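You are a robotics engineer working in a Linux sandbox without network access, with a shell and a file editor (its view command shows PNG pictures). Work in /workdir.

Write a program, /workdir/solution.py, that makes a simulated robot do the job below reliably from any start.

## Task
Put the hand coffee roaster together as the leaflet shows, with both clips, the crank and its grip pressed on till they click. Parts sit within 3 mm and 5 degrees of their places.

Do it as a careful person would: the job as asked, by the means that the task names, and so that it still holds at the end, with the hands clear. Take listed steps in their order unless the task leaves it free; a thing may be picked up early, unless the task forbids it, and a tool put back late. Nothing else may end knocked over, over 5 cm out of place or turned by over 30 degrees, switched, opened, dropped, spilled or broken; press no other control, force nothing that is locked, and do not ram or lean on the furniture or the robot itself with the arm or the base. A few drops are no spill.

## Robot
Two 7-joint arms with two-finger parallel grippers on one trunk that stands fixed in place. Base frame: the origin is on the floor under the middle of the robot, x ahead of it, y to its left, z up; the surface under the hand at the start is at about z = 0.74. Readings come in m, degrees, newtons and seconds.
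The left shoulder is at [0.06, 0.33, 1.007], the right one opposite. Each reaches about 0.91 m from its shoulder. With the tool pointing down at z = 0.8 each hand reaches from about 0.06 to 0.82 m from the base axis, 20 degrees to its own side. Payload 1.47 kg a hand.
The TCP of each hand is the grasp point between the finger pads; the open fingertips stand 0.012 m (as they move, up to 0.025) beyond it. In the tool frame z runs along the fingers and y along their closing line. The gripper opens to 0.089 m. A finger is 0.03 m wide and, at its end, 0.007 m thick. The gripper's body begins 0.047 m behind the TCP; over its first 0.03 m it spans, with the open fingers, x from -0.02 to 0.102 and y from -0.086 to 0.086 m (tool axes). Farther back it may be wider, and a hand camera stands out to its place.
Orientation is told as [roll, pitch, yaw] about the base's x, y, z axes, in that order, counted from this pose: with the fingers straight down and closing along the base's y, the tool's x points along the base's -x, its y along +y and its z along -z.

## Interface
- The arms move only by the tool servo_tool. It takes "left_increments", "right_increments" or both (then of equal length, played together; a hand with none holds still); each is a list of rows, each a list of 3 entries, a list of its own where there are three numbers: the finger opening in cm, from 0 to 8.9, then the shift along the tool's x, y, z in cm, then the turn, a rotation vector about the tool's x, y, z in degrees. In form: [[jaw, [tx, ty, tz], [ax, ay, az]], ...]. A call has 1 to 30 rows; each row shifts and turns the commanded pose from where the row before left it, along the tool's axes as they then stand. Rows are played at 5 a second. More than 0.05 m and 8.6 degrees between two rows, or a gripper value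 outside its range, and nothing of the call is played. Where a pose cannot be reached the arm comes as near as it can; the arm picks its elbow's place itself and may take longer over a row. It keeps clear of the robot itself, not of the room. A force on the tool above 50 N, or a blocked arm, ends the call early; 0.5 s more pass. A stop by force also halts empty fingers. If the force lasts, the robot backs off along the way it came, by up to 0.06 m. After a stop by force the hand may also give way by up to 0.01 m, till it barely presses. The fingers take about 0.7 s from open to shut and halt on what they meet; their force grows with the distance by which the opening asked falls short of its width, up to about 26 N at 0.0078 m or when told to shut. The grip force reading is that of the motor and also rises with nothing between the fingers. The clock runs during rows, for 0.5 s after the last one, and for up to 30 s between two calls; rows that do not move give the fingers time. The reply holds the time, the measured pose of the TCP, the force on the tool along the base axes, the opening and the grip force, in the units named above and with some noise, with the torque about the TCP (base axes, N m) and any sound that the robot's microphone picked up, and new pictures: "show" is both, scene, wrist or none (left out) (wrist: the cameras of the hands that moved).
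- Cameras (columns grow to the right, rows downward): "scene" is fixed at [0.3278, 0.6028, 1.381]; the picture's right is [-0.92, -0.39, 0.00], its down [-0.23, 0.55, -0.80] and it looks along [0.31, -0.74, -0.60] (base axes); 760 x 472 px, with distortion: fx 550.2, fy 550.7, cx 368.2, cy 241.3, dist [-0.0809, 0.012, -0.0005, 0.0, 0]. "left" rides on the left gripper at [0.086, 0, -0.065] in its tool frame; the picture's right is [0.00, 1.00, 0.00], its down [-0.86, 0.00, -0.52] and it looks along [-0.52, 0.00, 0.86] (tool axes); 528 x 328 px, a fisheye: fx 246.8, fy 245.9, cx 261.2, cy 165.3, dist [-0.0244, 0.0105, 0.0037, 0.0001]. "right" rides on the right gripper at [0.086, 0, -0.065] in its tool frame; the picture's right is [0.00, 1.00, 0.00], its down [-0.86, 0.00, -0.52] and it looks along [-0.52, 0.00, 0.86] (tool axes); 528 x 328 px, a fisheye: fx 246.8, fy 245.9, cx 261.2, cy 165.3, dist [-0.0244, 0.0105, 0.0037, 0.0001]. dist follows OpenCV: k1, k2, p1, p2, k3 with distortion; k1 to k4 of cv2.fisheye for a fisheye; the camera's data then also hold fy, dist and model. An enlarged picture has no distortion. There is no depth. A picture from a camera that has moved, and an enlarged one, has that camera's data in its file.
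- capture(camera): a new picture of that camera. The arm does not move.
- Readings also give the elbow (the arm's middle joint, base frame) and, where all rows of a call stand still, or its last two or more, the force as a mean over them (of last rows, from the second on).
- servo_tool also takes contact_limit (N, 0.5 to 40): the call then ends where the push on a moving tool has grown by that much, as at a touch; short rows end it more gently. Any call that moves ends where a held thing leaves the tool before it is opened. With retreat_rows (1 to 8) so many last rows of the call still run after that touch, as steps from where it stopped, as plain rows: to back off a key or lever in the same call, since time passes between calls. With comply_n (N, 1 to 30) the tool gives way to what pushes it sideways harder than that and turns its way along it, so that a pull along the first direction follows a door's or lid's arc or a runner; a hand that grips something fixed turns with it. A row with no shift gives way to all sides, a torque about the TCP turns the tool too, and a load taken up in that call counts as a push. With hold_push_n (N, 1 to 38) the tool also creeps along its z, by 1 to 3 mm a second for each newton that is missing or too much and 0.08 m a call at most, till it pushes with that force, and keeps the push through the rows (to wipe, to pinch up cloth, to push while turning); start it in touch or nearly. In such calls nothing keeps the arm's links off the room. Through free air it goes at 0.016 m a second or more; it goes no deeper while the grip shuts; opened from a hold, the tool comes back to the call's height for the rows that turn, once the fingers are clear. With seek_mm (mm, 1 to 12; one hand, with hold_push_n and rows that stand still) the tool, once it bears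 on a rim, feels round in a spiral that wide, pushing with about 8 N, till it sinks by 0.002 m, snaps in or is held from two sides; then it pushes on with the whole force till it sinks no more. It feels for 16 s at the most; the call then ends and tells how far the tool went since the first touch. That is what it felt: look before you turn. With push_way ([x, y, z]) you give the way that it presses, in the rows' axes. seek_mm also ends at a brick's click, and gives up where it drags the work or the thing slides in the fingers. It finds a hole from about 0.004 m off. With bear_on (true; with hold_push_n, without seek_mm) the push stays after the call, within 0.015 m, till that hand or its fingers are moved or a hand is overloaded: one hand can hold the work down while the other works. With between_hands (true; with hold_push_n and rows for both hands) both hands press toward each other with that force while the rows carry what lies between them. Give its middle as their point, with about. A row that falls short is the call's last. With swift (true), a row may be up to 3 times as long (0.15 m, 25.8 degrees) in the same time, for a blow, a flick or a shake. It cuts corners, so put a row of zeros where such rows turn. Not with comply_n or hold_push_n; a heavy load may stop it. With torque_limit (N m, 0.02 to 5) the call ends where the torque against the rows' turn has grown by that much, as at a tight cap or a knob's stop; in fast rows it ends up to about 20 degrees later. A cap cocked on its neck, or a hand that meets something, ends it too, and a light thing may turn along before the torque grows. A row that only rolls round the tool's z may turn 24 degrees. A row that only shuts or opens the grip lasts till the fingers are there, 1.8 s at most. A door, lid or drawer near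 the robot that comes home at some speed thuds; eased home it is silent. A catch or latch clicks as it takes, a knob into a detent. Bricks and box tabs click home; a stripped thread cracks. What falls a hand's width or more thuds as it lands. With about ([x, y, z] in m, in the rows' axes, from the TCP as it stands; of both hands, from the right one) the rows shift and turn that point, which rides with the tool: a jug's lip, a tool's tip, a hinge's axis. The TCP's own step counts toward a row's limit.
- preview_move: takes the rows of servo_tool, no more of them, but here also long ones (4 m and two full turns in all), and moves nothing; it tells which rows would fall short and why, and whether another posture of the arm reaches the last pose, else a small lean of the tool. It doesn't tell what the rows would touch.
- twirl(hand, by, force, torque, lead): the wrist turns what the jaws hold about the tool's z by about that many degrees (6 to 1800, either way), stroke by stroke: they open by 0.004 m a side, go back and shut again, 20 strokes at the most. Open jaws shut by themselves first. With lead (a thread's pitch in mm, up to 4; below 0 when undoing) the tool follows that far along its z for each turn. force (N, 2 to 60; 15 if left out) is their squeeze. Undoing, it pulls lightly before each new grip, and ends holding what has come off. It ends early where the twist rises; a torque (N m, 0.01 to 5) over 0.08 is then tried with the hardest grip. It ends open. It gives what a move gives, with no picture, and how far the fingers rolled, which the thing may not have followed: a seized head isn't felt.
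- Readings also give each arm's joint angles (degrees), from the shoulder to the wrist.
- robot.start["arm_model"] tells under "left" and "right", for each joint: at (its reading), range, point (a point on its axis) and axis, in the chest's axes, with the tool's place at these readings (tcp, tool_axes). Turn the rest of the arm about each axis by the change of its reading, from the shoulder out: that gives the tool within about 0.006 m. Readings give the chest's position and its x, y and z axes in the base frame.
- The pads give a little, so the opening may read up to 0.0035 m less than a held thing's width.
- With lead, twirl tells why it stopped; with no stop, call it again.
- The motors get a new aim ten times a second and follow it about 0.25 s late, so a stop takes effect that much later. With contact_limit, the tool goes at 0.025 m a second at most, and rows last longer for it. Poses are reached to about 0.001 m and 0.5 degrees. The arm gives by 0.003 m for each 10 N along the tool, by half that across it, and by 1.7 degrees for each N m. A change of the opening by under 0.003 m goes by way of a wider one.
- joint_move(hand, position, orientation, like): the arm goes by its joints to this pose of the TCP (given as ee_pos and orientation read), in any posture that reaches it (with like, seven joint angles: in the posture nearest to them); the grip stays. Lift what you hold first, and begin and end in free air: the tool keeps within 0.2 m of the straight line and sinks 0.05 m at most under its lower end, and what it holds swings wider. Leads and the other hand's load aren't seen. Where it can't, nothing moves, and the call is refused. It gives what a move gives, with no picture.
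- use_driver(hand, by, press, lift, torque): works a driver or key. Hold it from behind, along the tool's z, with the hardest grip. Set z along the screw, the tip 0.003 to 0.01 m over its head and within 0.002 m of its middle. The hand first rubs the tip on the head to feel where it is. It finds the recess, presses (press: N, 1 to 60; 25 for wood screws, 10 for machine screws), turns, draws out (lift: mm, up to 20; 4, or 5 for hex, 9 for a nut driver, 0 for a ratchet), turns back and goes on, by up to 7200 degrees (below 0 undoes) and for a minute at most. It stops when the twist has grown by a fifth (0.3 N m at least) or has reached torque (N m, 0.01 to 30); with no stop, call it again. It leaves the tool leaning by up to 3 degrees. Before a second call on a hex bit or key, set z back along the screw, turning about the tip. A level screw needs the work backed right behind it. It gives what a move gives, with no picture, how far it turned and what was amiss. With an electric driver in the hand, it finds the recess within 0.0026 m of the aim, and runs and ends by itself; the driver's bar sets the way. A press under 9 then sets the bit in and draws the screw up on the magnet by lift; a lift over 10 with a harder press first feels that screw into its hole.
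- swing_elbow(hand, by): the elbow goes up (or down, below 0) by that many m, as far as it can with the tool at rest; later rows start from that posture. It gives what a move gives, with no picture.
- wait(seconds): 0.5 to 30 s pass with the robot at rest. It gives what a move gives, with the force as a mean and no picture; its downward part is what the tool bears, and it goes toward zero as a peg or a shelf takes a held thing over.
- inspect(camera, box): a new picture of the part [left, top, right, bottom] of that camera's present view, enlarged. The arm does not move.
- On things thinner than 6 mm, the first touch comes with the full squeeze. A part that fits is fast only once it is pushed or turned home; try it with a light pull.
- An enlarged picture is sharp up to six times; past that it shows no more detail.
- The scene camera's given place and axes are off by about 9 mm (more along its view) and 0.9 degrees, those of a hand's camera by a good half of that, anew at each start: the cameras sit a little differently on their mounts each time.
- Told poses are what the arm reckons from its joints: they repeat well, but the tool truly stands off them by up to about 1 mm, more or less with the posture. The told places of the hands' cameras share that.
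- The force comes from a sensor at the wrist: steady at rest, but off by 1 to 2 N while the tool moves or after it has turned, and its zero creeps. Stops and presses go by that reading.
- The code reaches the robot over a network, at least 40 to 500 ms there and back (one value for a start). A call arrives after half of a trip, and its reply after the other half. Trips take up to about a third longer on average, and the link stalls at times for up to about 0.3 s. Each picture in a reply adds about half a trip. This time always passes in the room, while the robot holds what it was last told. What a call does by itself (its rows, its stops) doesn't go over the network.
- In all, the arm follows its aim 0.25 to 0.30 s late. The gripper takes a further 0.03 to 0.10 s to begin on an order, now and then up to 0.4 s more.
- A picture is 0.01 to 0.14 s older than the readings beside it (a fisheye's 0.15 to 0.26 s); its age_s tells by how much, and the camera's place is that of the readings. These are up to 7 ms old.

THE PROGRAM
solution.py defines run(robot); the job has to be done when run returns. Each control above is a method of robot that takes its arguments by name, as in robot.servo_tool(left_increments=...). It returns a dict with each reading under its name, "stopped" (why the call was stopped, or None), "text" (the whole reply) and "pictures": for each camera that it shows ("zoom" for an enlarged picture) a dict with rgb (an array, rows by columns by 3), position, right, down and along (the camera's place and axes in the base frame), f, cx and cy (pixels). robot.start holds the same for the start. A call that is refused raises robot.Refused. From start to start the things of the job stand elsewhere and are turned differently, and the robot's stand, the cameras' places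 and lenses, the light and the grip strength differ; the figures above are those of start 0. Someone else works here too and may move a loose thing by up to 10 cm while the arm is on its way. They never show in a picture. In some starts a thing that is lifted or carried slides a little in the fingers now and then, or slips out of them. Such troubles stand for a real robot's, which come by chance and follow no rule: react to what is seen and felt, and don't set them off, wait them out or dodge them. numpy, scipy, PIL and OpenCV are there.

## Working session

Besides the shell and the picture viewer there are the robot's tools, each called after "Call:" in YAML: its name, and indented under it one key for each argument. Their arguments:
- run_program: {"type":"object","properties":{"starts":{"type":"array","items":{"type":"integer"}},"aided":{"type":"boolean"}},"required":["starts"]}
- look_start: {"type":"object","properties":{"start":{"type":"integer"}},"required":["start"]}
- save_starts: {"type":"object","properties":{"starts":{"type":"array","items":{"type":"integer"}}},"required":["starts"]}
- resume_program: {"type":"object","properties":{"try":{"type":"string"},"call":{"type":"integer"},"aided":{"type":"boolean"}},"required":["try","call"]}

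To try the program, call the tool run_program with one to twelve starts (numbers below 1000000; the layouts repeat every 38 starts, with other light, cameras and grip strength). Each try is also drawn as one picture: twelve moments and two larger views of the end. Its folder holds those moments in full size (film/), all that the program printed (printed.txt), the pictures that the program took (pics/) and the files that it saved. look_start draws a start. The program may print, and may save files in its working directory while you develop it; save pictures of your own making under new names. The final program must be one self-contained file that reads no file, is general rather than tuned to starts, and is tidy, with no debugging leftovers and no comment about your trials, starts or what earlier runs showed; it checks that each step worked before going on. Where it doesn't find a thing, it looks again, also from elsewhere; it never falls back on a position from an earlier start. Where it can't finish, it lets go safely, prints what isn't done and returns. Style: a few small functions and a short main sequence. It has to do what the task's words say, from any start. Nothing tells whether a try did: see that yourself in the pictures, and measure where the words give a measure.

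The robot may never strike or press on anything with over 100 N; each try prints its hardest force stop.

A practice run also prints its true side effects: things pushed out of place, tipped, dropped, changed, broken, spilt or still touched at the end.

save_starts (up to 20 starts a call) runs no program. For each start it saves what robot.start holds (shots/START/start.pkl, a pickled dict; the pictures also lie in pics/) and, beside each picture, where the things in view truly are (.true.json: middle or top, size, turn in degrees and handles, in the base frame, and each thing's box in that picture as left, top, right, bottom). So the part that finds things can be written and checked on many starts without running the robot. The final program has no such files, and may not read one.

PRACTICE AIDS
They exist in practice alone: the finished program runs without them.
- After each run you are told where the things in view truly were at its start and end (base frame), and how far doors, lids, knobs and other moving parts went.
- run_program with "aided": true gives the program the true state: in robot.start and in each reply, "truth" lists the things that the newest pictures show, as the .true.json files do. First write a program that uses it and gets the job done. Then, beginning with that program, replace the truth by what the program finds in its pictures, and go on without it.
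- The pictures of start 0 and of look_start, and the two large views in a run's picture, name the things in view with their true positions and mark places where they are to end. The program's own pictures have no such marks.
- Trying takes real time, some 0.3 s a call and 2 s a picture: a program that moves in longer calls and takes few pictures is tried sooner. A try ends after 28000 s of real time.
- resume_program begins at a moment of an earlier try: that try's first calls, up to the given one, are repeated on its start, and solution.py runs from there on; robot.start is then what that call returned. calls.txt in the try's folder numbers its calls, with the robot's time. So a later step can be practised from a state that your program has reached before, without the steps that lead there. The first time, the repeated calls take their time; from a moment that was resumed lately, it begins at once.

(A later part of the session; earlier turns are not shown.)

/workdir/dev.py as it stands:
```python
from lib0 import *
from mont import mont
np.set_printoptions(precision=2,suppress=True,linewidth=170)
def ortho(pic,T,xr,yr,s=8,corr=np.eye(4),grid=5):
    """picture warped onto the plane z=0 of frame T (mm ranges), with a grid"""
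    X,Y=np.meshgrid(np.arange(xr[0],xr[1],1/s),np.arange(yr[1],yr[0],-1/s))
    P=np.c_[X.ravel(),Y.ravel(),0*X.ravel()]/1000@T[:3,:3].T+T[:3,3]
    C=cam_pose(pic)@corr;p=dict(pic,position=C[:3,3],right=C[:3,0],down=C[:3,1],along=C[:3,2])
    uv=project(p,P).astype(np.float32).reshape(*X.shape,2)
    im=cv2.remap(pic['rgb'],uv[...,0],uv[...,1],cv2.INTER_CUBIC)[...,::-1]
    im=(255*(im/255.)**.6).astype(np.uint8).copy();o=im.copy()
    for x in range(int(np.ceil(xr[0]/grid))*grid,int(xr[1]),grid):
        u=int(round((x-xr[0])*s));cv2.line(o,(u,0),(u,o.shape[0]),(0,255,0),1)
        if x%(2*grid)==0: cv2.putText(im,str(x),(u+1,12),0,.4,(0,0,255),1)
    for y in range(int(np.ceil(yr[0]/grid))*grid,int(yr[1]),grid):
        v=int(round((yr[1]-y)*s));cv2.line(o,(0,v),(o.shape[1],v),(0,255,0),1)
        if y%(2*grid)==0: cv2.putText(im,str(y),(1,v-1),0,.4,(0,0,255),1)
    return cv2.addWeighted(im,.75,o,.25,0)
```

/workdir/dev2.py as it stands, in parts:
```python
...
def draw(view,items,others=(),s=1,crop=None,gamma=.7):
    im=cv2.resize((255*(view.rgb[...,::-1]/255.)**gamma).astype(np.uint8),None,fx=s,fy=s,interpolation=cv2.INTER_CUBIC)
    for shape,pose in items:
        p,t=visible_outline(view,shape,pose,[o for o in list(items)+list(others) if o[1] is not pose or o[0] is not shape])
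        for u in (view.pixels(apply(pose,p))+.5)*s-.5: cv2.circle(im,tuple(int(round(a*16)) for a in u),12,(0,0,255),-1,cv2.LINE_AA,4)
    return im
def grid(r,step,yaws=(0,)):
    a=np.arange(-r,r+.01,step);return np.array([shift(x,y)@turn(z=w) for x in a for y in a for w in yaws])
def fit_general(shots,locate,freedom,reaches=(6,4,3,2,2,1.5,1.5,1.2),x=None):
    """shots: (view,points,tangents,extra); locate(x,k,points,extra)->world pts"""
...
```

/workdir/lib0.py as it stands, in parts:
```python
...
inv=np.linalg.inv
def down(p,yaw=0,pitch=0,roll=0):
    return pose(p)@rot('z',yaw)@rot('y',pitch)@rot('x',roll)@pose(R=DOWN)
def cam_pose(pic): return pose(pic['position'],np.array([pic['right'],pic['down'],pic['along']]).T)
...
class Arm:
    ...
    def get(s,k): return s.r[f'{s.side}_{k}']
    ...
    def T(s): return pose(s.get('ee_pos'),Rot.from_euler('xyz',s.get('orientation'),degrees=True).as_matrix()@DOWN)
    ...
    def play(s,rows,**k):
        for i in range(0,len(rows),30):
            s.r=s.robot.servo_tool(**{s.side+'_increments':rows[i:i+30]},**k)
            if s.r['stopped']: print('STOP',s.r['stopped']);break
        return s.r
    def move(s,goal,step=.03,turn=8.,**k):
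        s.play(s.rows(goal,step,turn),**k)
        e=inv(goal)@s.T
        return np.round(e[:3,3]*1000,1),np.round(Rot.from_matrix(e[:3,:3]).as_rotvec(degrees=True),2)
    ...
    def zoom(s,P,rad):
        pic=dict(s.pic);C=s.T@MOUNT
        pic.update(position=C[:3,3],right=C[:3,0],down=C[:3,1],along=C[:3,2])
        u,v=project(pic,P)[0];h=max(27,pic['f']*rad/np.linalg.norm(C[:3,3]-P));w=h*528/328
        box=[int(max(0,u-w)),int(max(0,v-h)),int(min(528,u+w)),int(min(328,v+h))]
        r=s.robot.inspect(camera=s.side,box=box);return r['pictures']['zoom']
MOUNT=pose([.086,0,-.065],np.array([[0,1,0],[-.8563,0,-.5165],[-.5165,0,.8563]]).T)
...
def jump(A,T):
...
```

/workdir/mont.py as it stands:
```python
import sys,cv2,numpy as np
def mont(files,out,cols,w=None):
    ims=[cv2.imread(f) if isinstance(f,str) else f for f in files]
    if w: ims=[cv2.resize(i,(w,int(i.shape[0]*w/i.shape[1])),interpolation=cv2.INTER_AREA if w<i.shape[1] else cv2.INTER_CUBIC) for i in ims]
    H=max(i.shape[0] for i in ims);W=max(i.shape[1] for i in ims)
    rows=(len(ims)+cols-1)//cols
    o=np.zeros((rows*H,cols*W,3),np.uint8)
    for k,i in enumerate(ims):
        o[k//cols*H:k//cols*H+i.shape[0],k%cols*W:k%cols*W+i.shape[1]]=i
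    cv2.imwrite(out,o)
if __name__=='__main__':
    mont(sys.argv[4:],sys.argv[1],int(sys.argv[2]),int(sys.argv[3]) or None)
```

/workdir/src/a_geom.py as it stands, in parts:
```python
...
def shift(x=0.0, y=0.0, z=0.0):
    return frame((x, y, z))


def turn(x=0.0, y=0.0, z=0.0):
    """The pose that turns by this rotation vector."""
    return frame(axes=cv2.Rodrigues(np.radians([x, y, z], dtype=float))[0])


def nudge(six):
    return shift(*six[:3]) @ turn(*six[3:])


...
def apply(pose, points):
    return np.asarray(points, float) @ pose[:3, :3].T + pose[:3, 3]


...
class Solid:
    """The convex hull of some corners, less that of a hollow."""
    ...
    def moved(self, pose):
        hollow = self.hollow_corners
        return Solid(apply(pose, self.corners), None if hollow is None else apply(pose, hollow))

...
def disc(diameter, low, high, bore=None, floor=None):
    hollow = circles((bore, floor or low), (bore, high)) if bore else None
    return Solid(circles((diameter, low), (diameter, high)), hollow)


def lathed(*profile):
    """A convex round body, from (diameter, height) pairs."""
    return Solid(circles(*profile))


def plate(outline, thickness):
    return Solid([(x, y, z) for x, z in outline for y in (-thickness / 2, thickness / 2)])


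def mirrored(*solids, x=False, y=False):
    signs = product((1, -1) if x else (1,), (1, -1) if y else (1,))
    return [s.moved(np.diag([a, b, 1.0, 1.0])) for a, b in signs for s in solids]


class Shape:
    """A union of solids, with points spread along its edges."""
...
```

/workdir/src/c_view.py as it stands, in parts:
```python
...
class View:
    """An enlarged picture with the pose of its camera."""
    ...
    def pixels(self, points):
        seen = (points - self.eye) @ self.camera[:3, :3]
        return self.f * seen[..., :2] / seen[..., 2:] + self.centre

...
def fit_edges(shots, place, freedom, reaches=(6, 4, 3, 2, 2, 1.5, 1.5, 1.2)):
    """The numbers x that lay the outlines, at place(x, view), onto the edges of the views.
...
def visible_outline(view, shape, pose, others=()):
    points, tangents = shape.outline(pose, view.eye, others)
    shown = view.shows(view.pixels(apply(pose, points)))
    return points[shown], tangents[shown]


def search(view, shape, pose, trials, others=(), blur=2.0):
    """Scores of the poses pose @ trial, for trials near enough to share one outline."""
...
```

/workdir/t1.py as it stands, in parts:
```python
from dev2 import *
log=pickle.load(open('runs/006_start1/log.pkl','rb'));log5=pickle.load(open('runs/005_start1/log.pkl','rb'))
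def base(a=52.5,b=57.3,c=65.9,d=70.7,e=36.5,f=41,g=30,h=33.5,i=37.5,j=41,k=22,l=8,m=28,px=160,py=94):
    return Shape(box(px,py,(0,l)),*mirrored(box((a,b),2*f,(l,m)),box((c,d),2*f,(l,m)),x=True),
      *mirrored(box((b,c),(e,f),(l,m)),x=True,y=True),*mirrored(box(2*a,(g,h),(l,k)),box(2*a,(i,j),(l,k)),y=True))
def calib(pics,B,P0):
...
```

View /workdir/v/a.png

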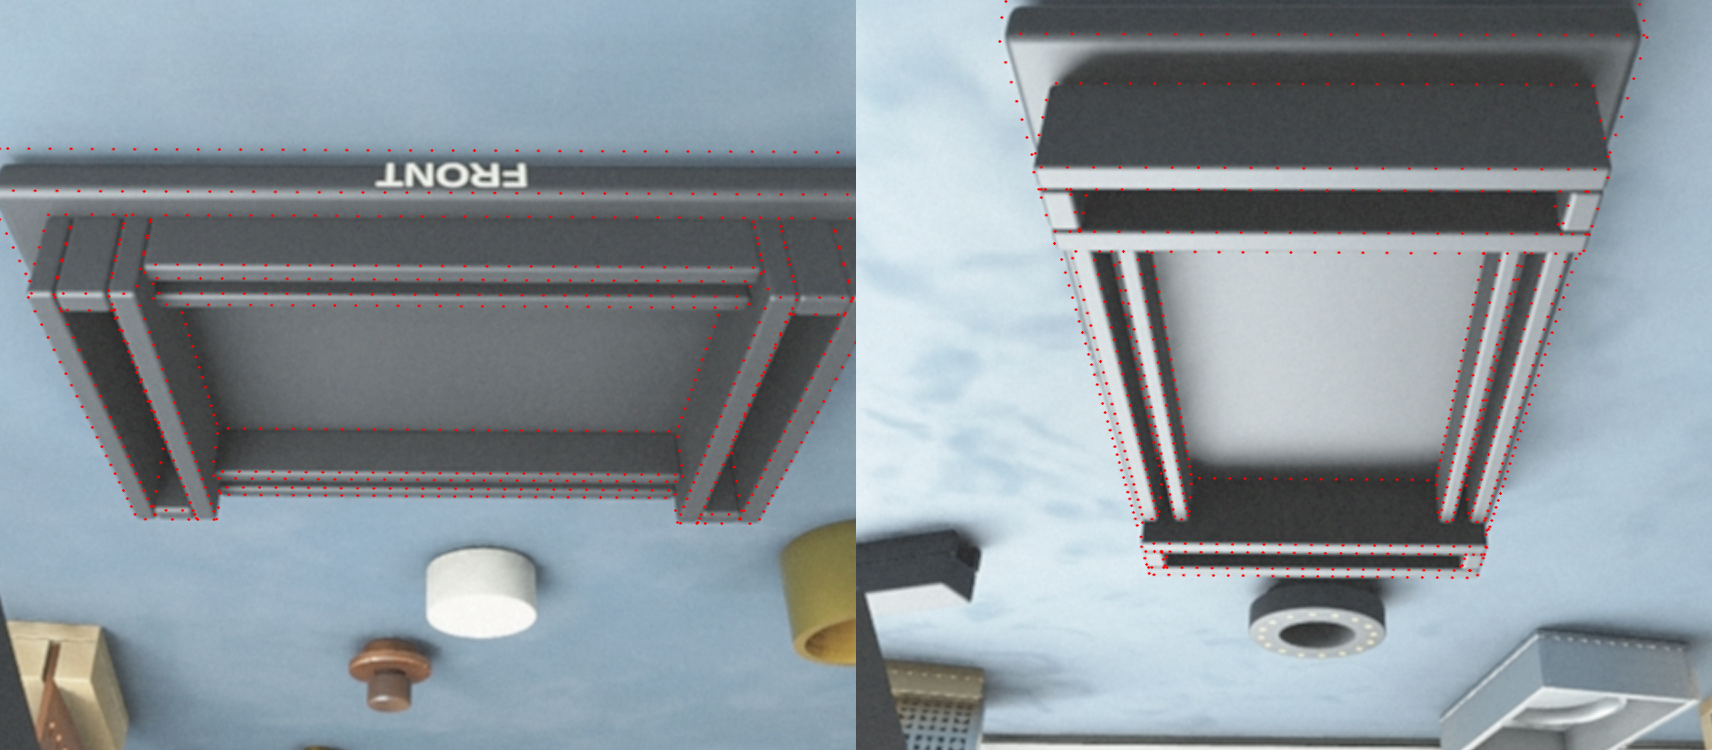

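```bash
cd /workdir
cat > t3.py <<'E'
from t1 import *
import dev
g=dict(a=52.7,b=57.3,c=66.45,d=70.9,e=36.6,f=41.1,g=30.15,h=33.35,i=37.45,j=41.1,k=21.6,l=10.1,m=28,px=159,py=93)
B=base(**g);P0=shift(529,-45,740);out={}
for name,pics in [('r spin',[l['pic'] for l in log[:4]]),('right',[l['pic'] for l in log[:7]]),('r5',[l['pic'] for l in log5[:7]]),('l spin',[l['pic'] for l in log[28:32]]),('left',[l['pic'] for l in log[28:33]])]:
    x,q=calib(pics,B,P0);print(name,x,q);out[name]=x
pickle.dump(out,open('cal1.pkl','wb'))
def O(i,T,xr,yr,s):
    c=nudge(out[log[i]['side']][:6]);c[:3,3]/=1000;T=T.copy();T[:3,3]/=1000
    return dev.ortho(log[i]['pic'],T,xr,yr,s,c)
D=shift(764,-230,773)@turn(z=255)
a=O(18,D@turn(x=31),(-90,90),(-35,35),8)
b=np.hstack([O(24,D@turn(x=41),(-90,-40),(-15,15),14),O(21,D@turn(x=31),(35,87.85),(-15,15),14)])
S=shift(745,176,746)@turn(z=-98)
c=[O(42,S@shift(y=-4)@turn(x=90),(-45,45),(0,120),5),O(45,S@shift(y=-4)@turn(x=90),(-30,30),(70,120),12)]
H=shift(656,-293.5,740)
d=O(11,H@turn(z=-90)@turn(x=90),(-15,15),(-10,50),10)
W=1440
pad=lambda i:np.pad(i[:,:W],((0,0),(0,max(0,W-i.shape[1])),(0,0)))
cv2.imwrite('v/a.png',np.vstack([pad(a),pad(b),pad(np.hstack(c+[d]))]))
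E
python3 t3.py
```

```text
r spin [-3.    4.22  0.03  0.41 -0.47  0.08  0.24  1.48 -0.28] 0.6724728577172665
right [-2.76  5.01 -0.56  0.5  -0.33 -0.83  0.5   1.47  0.61] 0.6482768327799232
r5 [ 1.55  3.92 -0.54  0.15 -1.5   1.26  0.16  0.8  -1.81] 0.6139429702185991
l spin [ 7.36  3.45 -1.31  0.4   0.06  0.63  0.78  0.11 -0.39] 0.6249118027271596
left [ 4.64  0.45 -1.71 -0.19  0.9  -0.47  0.94 -0.09  0.82] 0.6537501386423697
```

View /workdir/v/a.png

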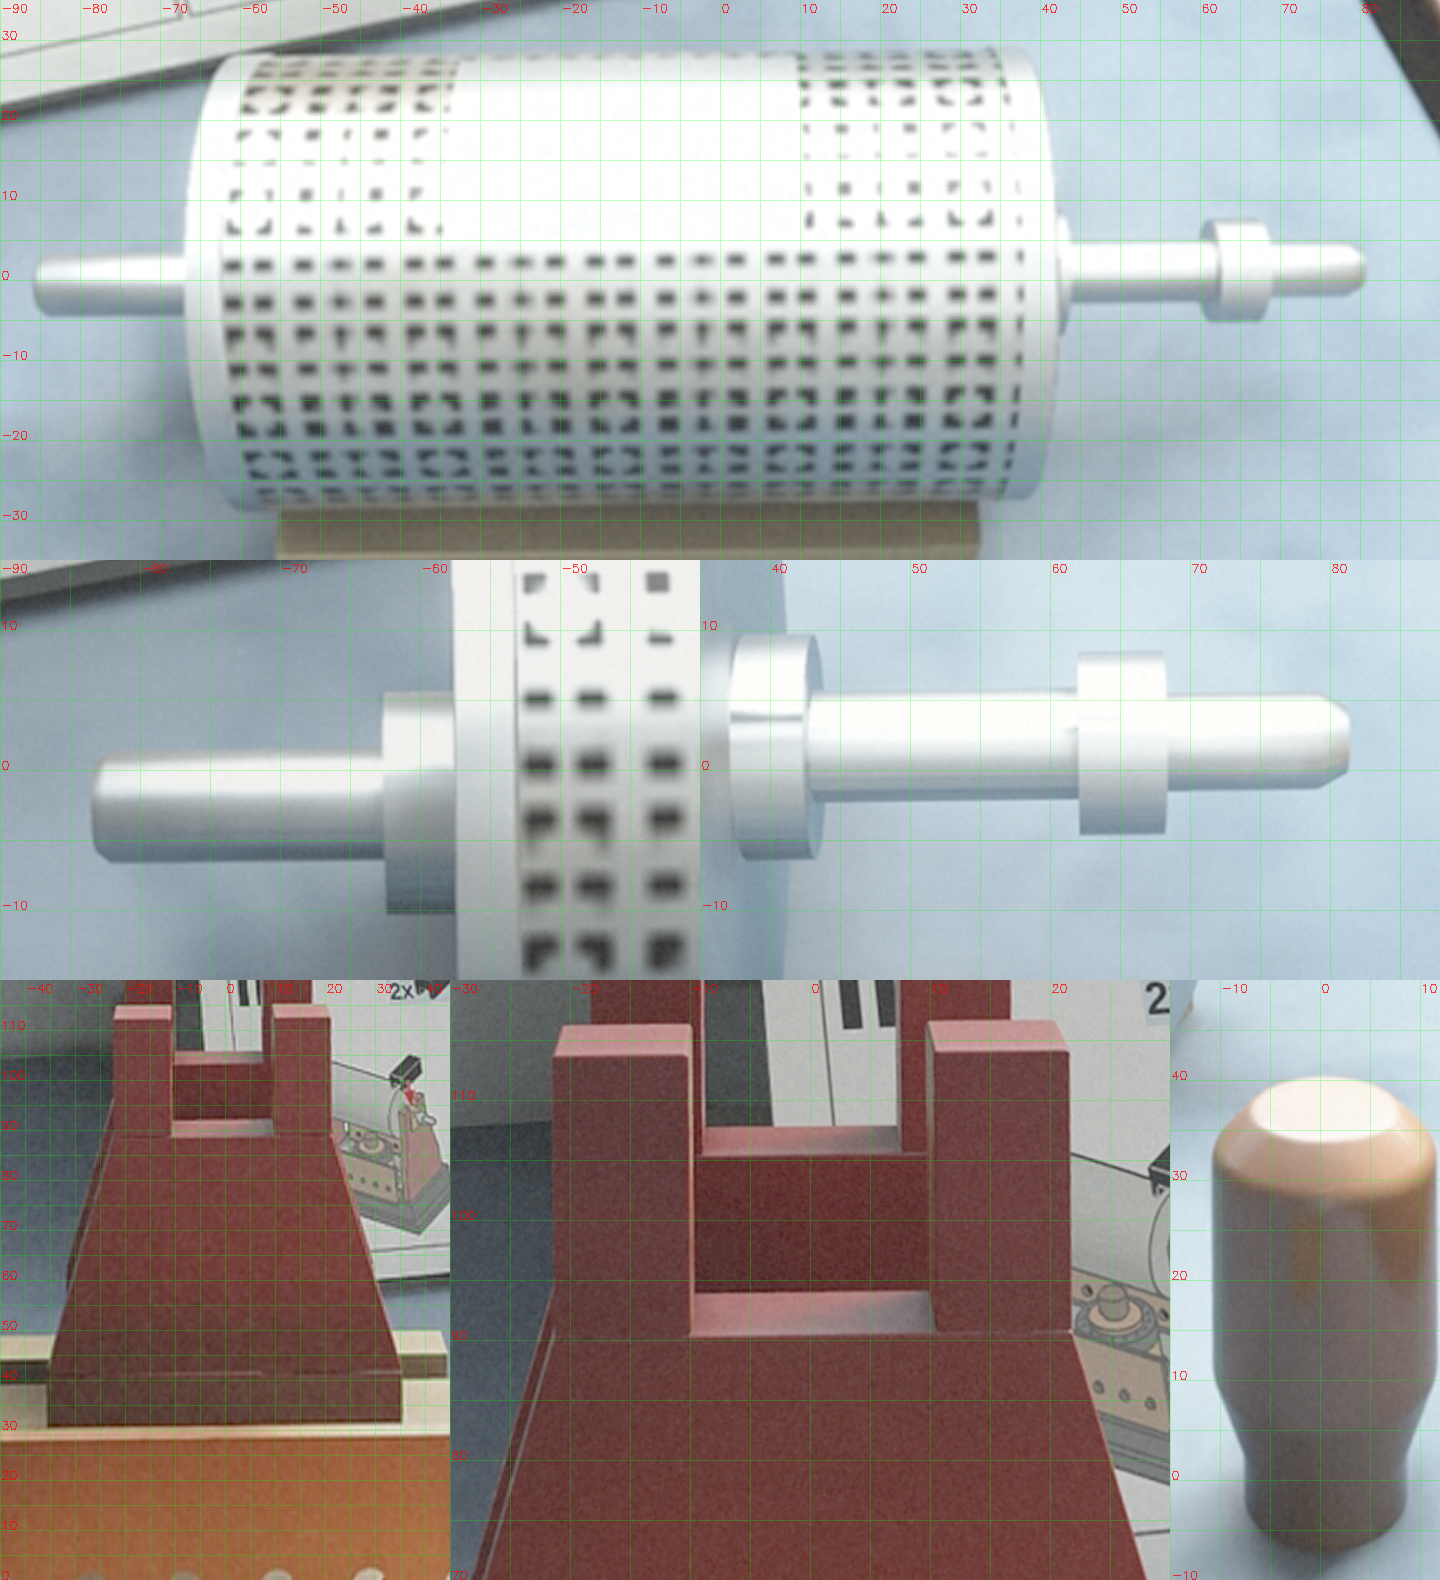

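```bash
cd /workdir; cat > t4.py <<'E'
from dev2 import *
log=pickle.load(open('runs/006_start1/log.pkl','rb'));cal=pickle.load(open('cal1.pkl','rb'))
V=lambda i:View(log[i]['pic'],nudge(cal[log[i]['side']][:6]))
AX=turn(y=90)
S=dict(
block=(Shape(box(20,15,(0,4)),*mirrored(plate([(4.6,4),(10,4),(10,16),(6,16),(4.6,13)],15),x=True),*mirrored(box((10,15),(4.7,7.5),(0,13)),x=True,y=True)),shift(544,-208,740)@turn(z=144),[7,8,9,10],'xyz'),
clip=(Shape(box(44,16,(8,18)),*mirrored(box(44,(4.5,8),(0,8)),y=True)),shift(644,-167,740)@turn(z=-72),[16,17],'xyz'),
crank=(Shape(disc(20,0,14,bore=7.5),box((9,46),13,(0,6)),lathed((7,6),(7,24),(5,26)).moved(shift(40))),shift(430,-186,740)@turn(z=43)@shift(-18),[12,13,14,15],'xyz'),
ring=(Shape(disc(44,6,14,bore=25),disc(35,0,6,bore=25)),shift(677,-43,740),[26,27],'rz'),
cup=(Shape(disc(44,0,28,bore=38,floor=3)),shift(407,68,740),[33,34,35],'rz'),
wick=(Shape(disc(33,0,17)),shift(517,82,740),[36,37],'rz'),
lid=(Shape(disc(22,0,6),disc(30,6,9),disc(12,9,12),disc(16,12,22)),shift(547,152,740),[38,39,40],'rz'),
grip=(Shape(lathed((16,0),(16,2)),lathed((16,2),(23,10),(23,33),(15,37))),shift(656,-293.5,740),[11],'rz'),
pan=(Shape(Solid(box(103,58,(0,22)).corners,box(99,54,(2,22)).corners),disc(50,2,7,bore=46)),shift(759,50,740)@turn(z=167),[41,43,44],'xyz'),
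drum=(Shape(*[s.moved(AX) for s in(disc(56,-48,48),disc(16,-53,53),disc(7.8,-73,73),disc(13,73,79),lathed((7,79),(7,90),(4.5,92)))]),shift(764,-230,773)@turn(z=255)@shift(-10),[18,19,20,21,22,23,24,25],'rx'),
)
ims=[]
for name,(sh,P0,idx,kind) in S.items():
    views=[V(i) for i in idx];Ps=[]
    for v in views:
        gg=grid(5,.5);P=P0@gg[search(v,sh,P0,gg).argmax()]
        x,q=fit_edges([(v,*visible_outline(v,sh,P))],lambda x,v:P@nudge(x),[2,2,.5,0,0,0 if kind=='rz' else 1],(10,8,6,4,3));Ps.append(P@nudge(x))
    co={'x':lambda p:p[:,0] if name in('crank','drum') else np.abs(p[:,0]),'y':lambda p:np.abs(p[:,1]),'z':lambda p:p[:,2],'r':lambda p:norm(p[:,:2] if kind=='rz' else p[:,1:],axis=1)}
    allc=np.concatenate([s.corners for s in sh.solids]+[np.array(s.hollow_corners) for s in sh.solids if s.hollow_corners is not None])
    kn={a:np.unique(co[a](allc).round(1)) for a in kind}
    if name=='crank': kn={'x':np.array([-10,0,10,36.5,43.5,46]),'y':np.array([3.5,6.5,10]),'z':kn['z']}
    if name=='pan': kn={'x':np.array([23,25,49.5,51.5]),'y':np.array([23,25,27,29]),'z':kn['z']}
    n=sum(map(len,kn.values()))
    def locate(x,k,p,e):
        q=p.copy();o=0
        for a in kind:
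            c=co[a](p);d=np.interp(c,kn[a],x[o:o+len(kn[a])]);o+=len(kn[a])
            if a=='r':
                sl=slice(0,2) if kind=='rz' else slice(1,3);q[:,sl]*=(1+d/np.maximum(c,1e-6))[:,None]
            else:
                j='xyz'.index(a);q[:,j]+=d*(np.sign(p[:,j]) if (a=='y' or a=='x' and name not in('crank','drum')) else 1)
        return apply(Ps[k]@nudge(x[n+6*k:n+6*k+6]),q)
    shots=[(v,*visible_outline(v,sh,P),None) for v,P in zip(views,Ps)]
    x,q,sd=fit_general(shots,locate,[2]*n+[2,2,.4,.2,.2,0 if kind=='rz' else 1]*len(views),(10,8,6,5,4,3,2,2,1.5,1.5))
    print(name,q);o=0
    for a in kind: print('  ',a,' '.join(f'{k:.1f}>{k+x[o+i]:.1f}'+('?' if sd[o+i]>1.2 else '') for i,k in enumerate(kn[a])));o+=len(kn[a])
    for k in ([len(views)-1] if name not in('block','crank','lid','pan','drum') else [0,1] if name!='block' else [2]):
        v,p,t,_=shots[k];im=(255*(v.rgb[...,::-1]/255.)**.6).astype(np.uint8).copy()
        for u in v.pixels(locate(x,k,p,None)): cv2.circle(im,tuple(int(round(a*16)) for a in u),10,(0,0,255),-1,cv2.LINE_AA,4)
        ims.append(im)
mont(ims,'v/a.png',5,380)
E
time python3 t4.py
```

```text
block [0.68 0.73 0.69 0.71]
   x 4.6>4.5 6.0>6.0 10.0>10.0 15.0>15.0
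   y 4.7>4.8 7.5>7.4
   z 0.0>0.1 4.0>4.6 13.0>15.3 16.0>15.4
clip [0.73 0.71]
   x 22.0>22.0
   y 4.5>4.5 8.0>7.8
   z 0.0>0.6 8.0>8.7 18.0>18.3
crank [0.68 0.61 0.61 0.6 ]
   x -10.0>-9.5 0.0>0.5 10.0>10.3 36.5>35.0 43.5>42.0 46.0>46.2
   y 3.5>3.5 6.5>6.6 10.0>9.9
   z 0.0>0.0 6.0>6.1 14.0>14.1 24.0>24.3 26.0>26.1
ring [0.52 0.57]
   r 12.5>12.4 17.5>16.3 22.0>21.8
   z 0.0>-2.2 6.0>6.1 14.0>14.1
cup [0.71 0.68 0.85]
   r 19.0>19.0 22.0>22.1
   z 0.0>0.2 3.0>2.8 28.0>28.1
wick [0.94 0.6 ]
   r 16.5>16.3
   z 0.0>0.7 17.0>17.4
lid [0.9  0.68 0.65]
   r 6.0>5.9 8.0>7.9 11.0>10.3 15.0>14.8
   z 0.0>1.2 6.0>6.6 9.0>9.6 12.0>12.8 22.0>21.4
grip [0.78]
   r 7.5>7.4 8.0>8.1 11.5>11.1
   z 0.0>-1.0 2.0>-1.0 10.0>11.6? 33.0>34.0 37.0>37.4
pan [0.7  0.62 0.44]
   x 23.0>23.5 25.0>25.1 49.5>49.9 51.5>51.1
   y 23.0>23.4 25.0>25.1 27.0>26.5 29.0>29.2
   z 0.0>1.0 2.0>3.5 7.0>9.4 22.0>21.4
drum [0.71 0.68 0.6  0.61 0.44 0.46 0.59 0.62]
   r 2.2>2.1? 2.3>1.9? 3.5>3.4 3.9>3.9 6.5>6.4 8.0>8.0 28.0>28.1
   x -73.0>-73.0 -53.0>-52.9 -48.0>-48.0 48.0>48.3 53.0>53.3 73.0>72.2 79.0>78.4 90.0>90.5 92.0>91.6
real	0m10.003s
user	0m6.504s
sys	0m0.227s
```

View /workdir/v/a.png

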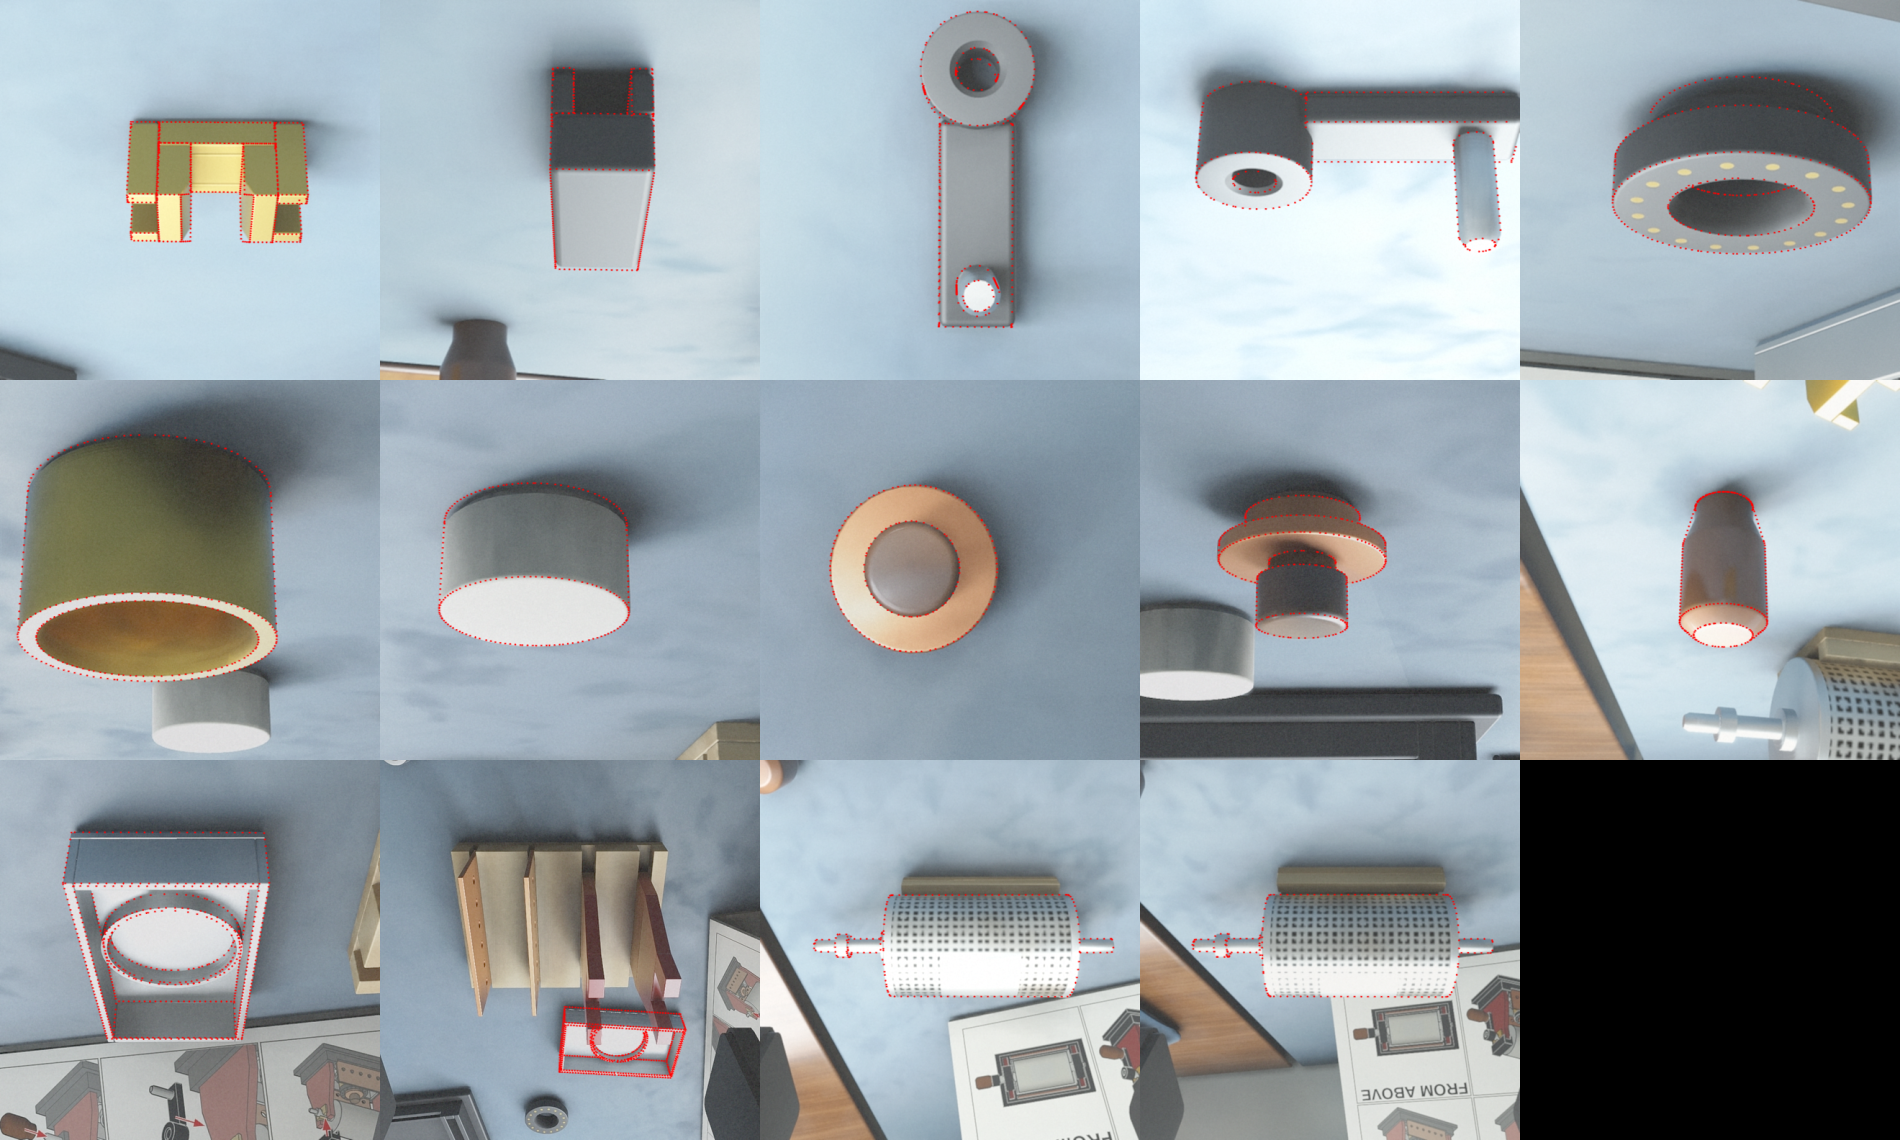

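```bash
cd /workdir
cat > src/b_parts.py <<'E'


# ---------------------------------------------------------------- the kit

ALONG_X = turn(y=90)
BASE = Shape(box(159, 93, (0.5, 10)),
             *mirrored(box((52.7, 57.3), 82.2, (10, 28)), box((66.5, 70.9), 82.2, (10, 28)), x=True),
             *mirrored(box((57.3, 66.5), (36.6, 41.1), (10, 28)), x=True, y=True),
             *mirrored(box(105.4, (30.1, 33.4), (10, 21.6)), box(105.4, (37.4, 41.1), (10, 21.6)), y=True))
PAN = Shape(Solid(box(103, 58, (0, 22)).corners, box(99, 54, (3, 22)).corners), disc(50, 3, 9, bore=46.6))
CUP = Shape(disc(44, 0, 28, bore=38, floor=3))
WICK = Shape(lathed((30, 0), (32.8, 1.5), (32.8, 17)))
RING = Shape(disc(34.5, 0, 6, bore=25), disc(43.8, 6, 14, bore=25))
LID = Shape(disc(22, 0, 6), disc(29.8, 6, 9), disc(12, 9, 12), disc(15.9, 12, 21.5))
STAND = Shape(plate([(-36, 0), (36, 0), (36, 40), (21.8, 88.5), (-21.8, 88.5), (-36, 40)], 8),
              *mirrored(box((10.4, 21.8), 8, (88.5, 112)), x=True))
SHIELD = Shape(box(104, 3, (0, 52)))
BEARING = Shape(box(20, 15, (0, 4.5)),
                *mirrored(plate([(4.5, 4.5), (10, 4.5), (10, 15.5), (6, 15.5), (4.5, 12.5)], 15), x=True),
                *mirrored(box((10, 15), (4.8, 7.5), (0, 15.5)), x=True, y=True))
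DRUM = Shape(*[s.moved(ALONG_X) for s in (disc(56, -48, 48), disc(16, -53, 53), disc(7.8, -73, 72.5),
                                          disc(13, 72.5, 78.7), lathed((6.8, 78.7), (6.8, 90), (4.2, 92)))])
CLIP = Shape(box(43.8, 15.7, (8.5, 18)), *mirrored(box(44, (4.5, 7.9), (0, 8.5)), y=True))
CRANK = Shape(disc(20, 0, 14, bore=7.6), box((9, 45.8), 13.1, (0, 6)),
              lathed((7, 6), (7, 24), (5, 26)).moved(shift(38)))
GRIP = Shape(lathed((16, 0), (16.2, 3)), lathed((16.2, 3), (22.2, 11), (22.2, 33), (15, 37)))
E
python3 - <<'E'
from lib0 import *
np.set_printoptions(precision=3,suppress=True)
log=pickle.load(open('runs/006_start1/log.pkl','rb'))
for side in ('right','left'):
    E=np.array([np.r_[(e:=inv(l['T']@MOUNT)@cam_pose(l['pic']))[:3,3]*1000,Rot.from_matrix(e[:3,:3]).as_rotvec(degrees=True)] for l in log if l['side']==side])
    print(E.mean(0),E.std(0))
E
cat > prog.py <<'E'
def run(robot):
    R=Arm(robot,'right');L=Arm(robot,'left');log=[]
    def box(A,name,b):
        z=robot.inspect(camera=A.side,box=b)['pictures']['zoom'];log.append(dict(name=name,side=A.side,pic=z,T=A.T,gap=A.get('finger_gap'),q=A.get('joint angles')))
    def shot(A,name,P,rad):
        z=A.zoom(np.array(P),rad);log.append(dict(name=name,side=A.side,pic=z,T=A.T,gap=A.get('finger_gap'),q=A.get('joint angles')))
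    b=[t for t in robot.start['truth'] if 'base' in t['name']][0];B=b['centre']
    def tiles(A,sg):
        for x,y,v in [(.58,.09,140),(.38,.09,110),(.38,.29,110),(.58,.29,140)]:
            jump(A,down([x,sg*y,1.05],-sg*8));box(A,'tile',[156,v-105,366,v+105])
    def calib(A,sg):
        jump(A,down([B[0],B[1],.92],-sg*10))
        for k in range(3):
            shot(A,'base',B,.065)
            if k<2: A.play([[8.9,[0,0,0],[0,0,sg*24]]]*5)
    def fingers(A,sg):
        jump(A,down([.33,sg*.3,1.0],-sg*180,0))
    jump(R,down([.35,-.4,1.05],-20))
    tiles(L,1) if 0 else None
    for A,sg in((L,-1),(R,1)):
        for x,y,v in [(.58,.29,140),(.58,.09,140),(.38,.29,110),(.38,.09,110)]:
            jump(A,down([x,-sg*y,1.05],-sg*10));box(A,'tile',[156,v-105,366,v+105])
        calib(A,sg)
        for g in (8.9,4.):
            if g<8: A.grip(g)
            box(A,'fingers',[141,150,381,310] if g>8 else [191,170,331,290])
        A.jaw=8.9
        if A is L: jump(A,down([.3,.42,1.05],160))
    pickle.dump(log,open('log.pkl','wb'))
    if abs(b['yaw'])<10:
        R.grip(8.9)
        jump(R,down([B[0],B[1],.9],b['yaw']));r=robot.inspect(camera='scene',box=[230,100,480,330])
        # the camera's error is unknown here, so the told place of the base is used
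        R.move(down([B[0],B[1],.80],b['yaw']));R.move(down([B[0],B[1],.769],b['yaw']),contact_limit=5);print(R.r['text'])
        R.grip(0);print(R.get('finger_gap'),R.get('ft_force'))
        R.move(down([B[0],B[1],.83],b['yaw']));print(robot.wait(seconds=.5)['text'])
        R.move(down([B[0]-.06,B[1],.83],b['yaw']-80));R.move(down([B[0]-.06,B[1],.7695],b['yaw']-80),contact_limit=5);R.grip(8.9)
        R.move(down([B[0]-.06,B[1],.9],b['yaw']-80));r=robot.inspect(camera='scene',box=[200,100,450,330])
E
cat lib0.py prog.py > solution.py
```

```text
[-0.065 -0.436  0.088 -0.054 -0.014  0.038] [0.247 0.285 0.326 0.055 0.055 0.051]
[-0.29   0.361 -0.796 -0.044 -0.011  0.049] [0.481 0.59  0.454 0.047 0.047 0.044]
```

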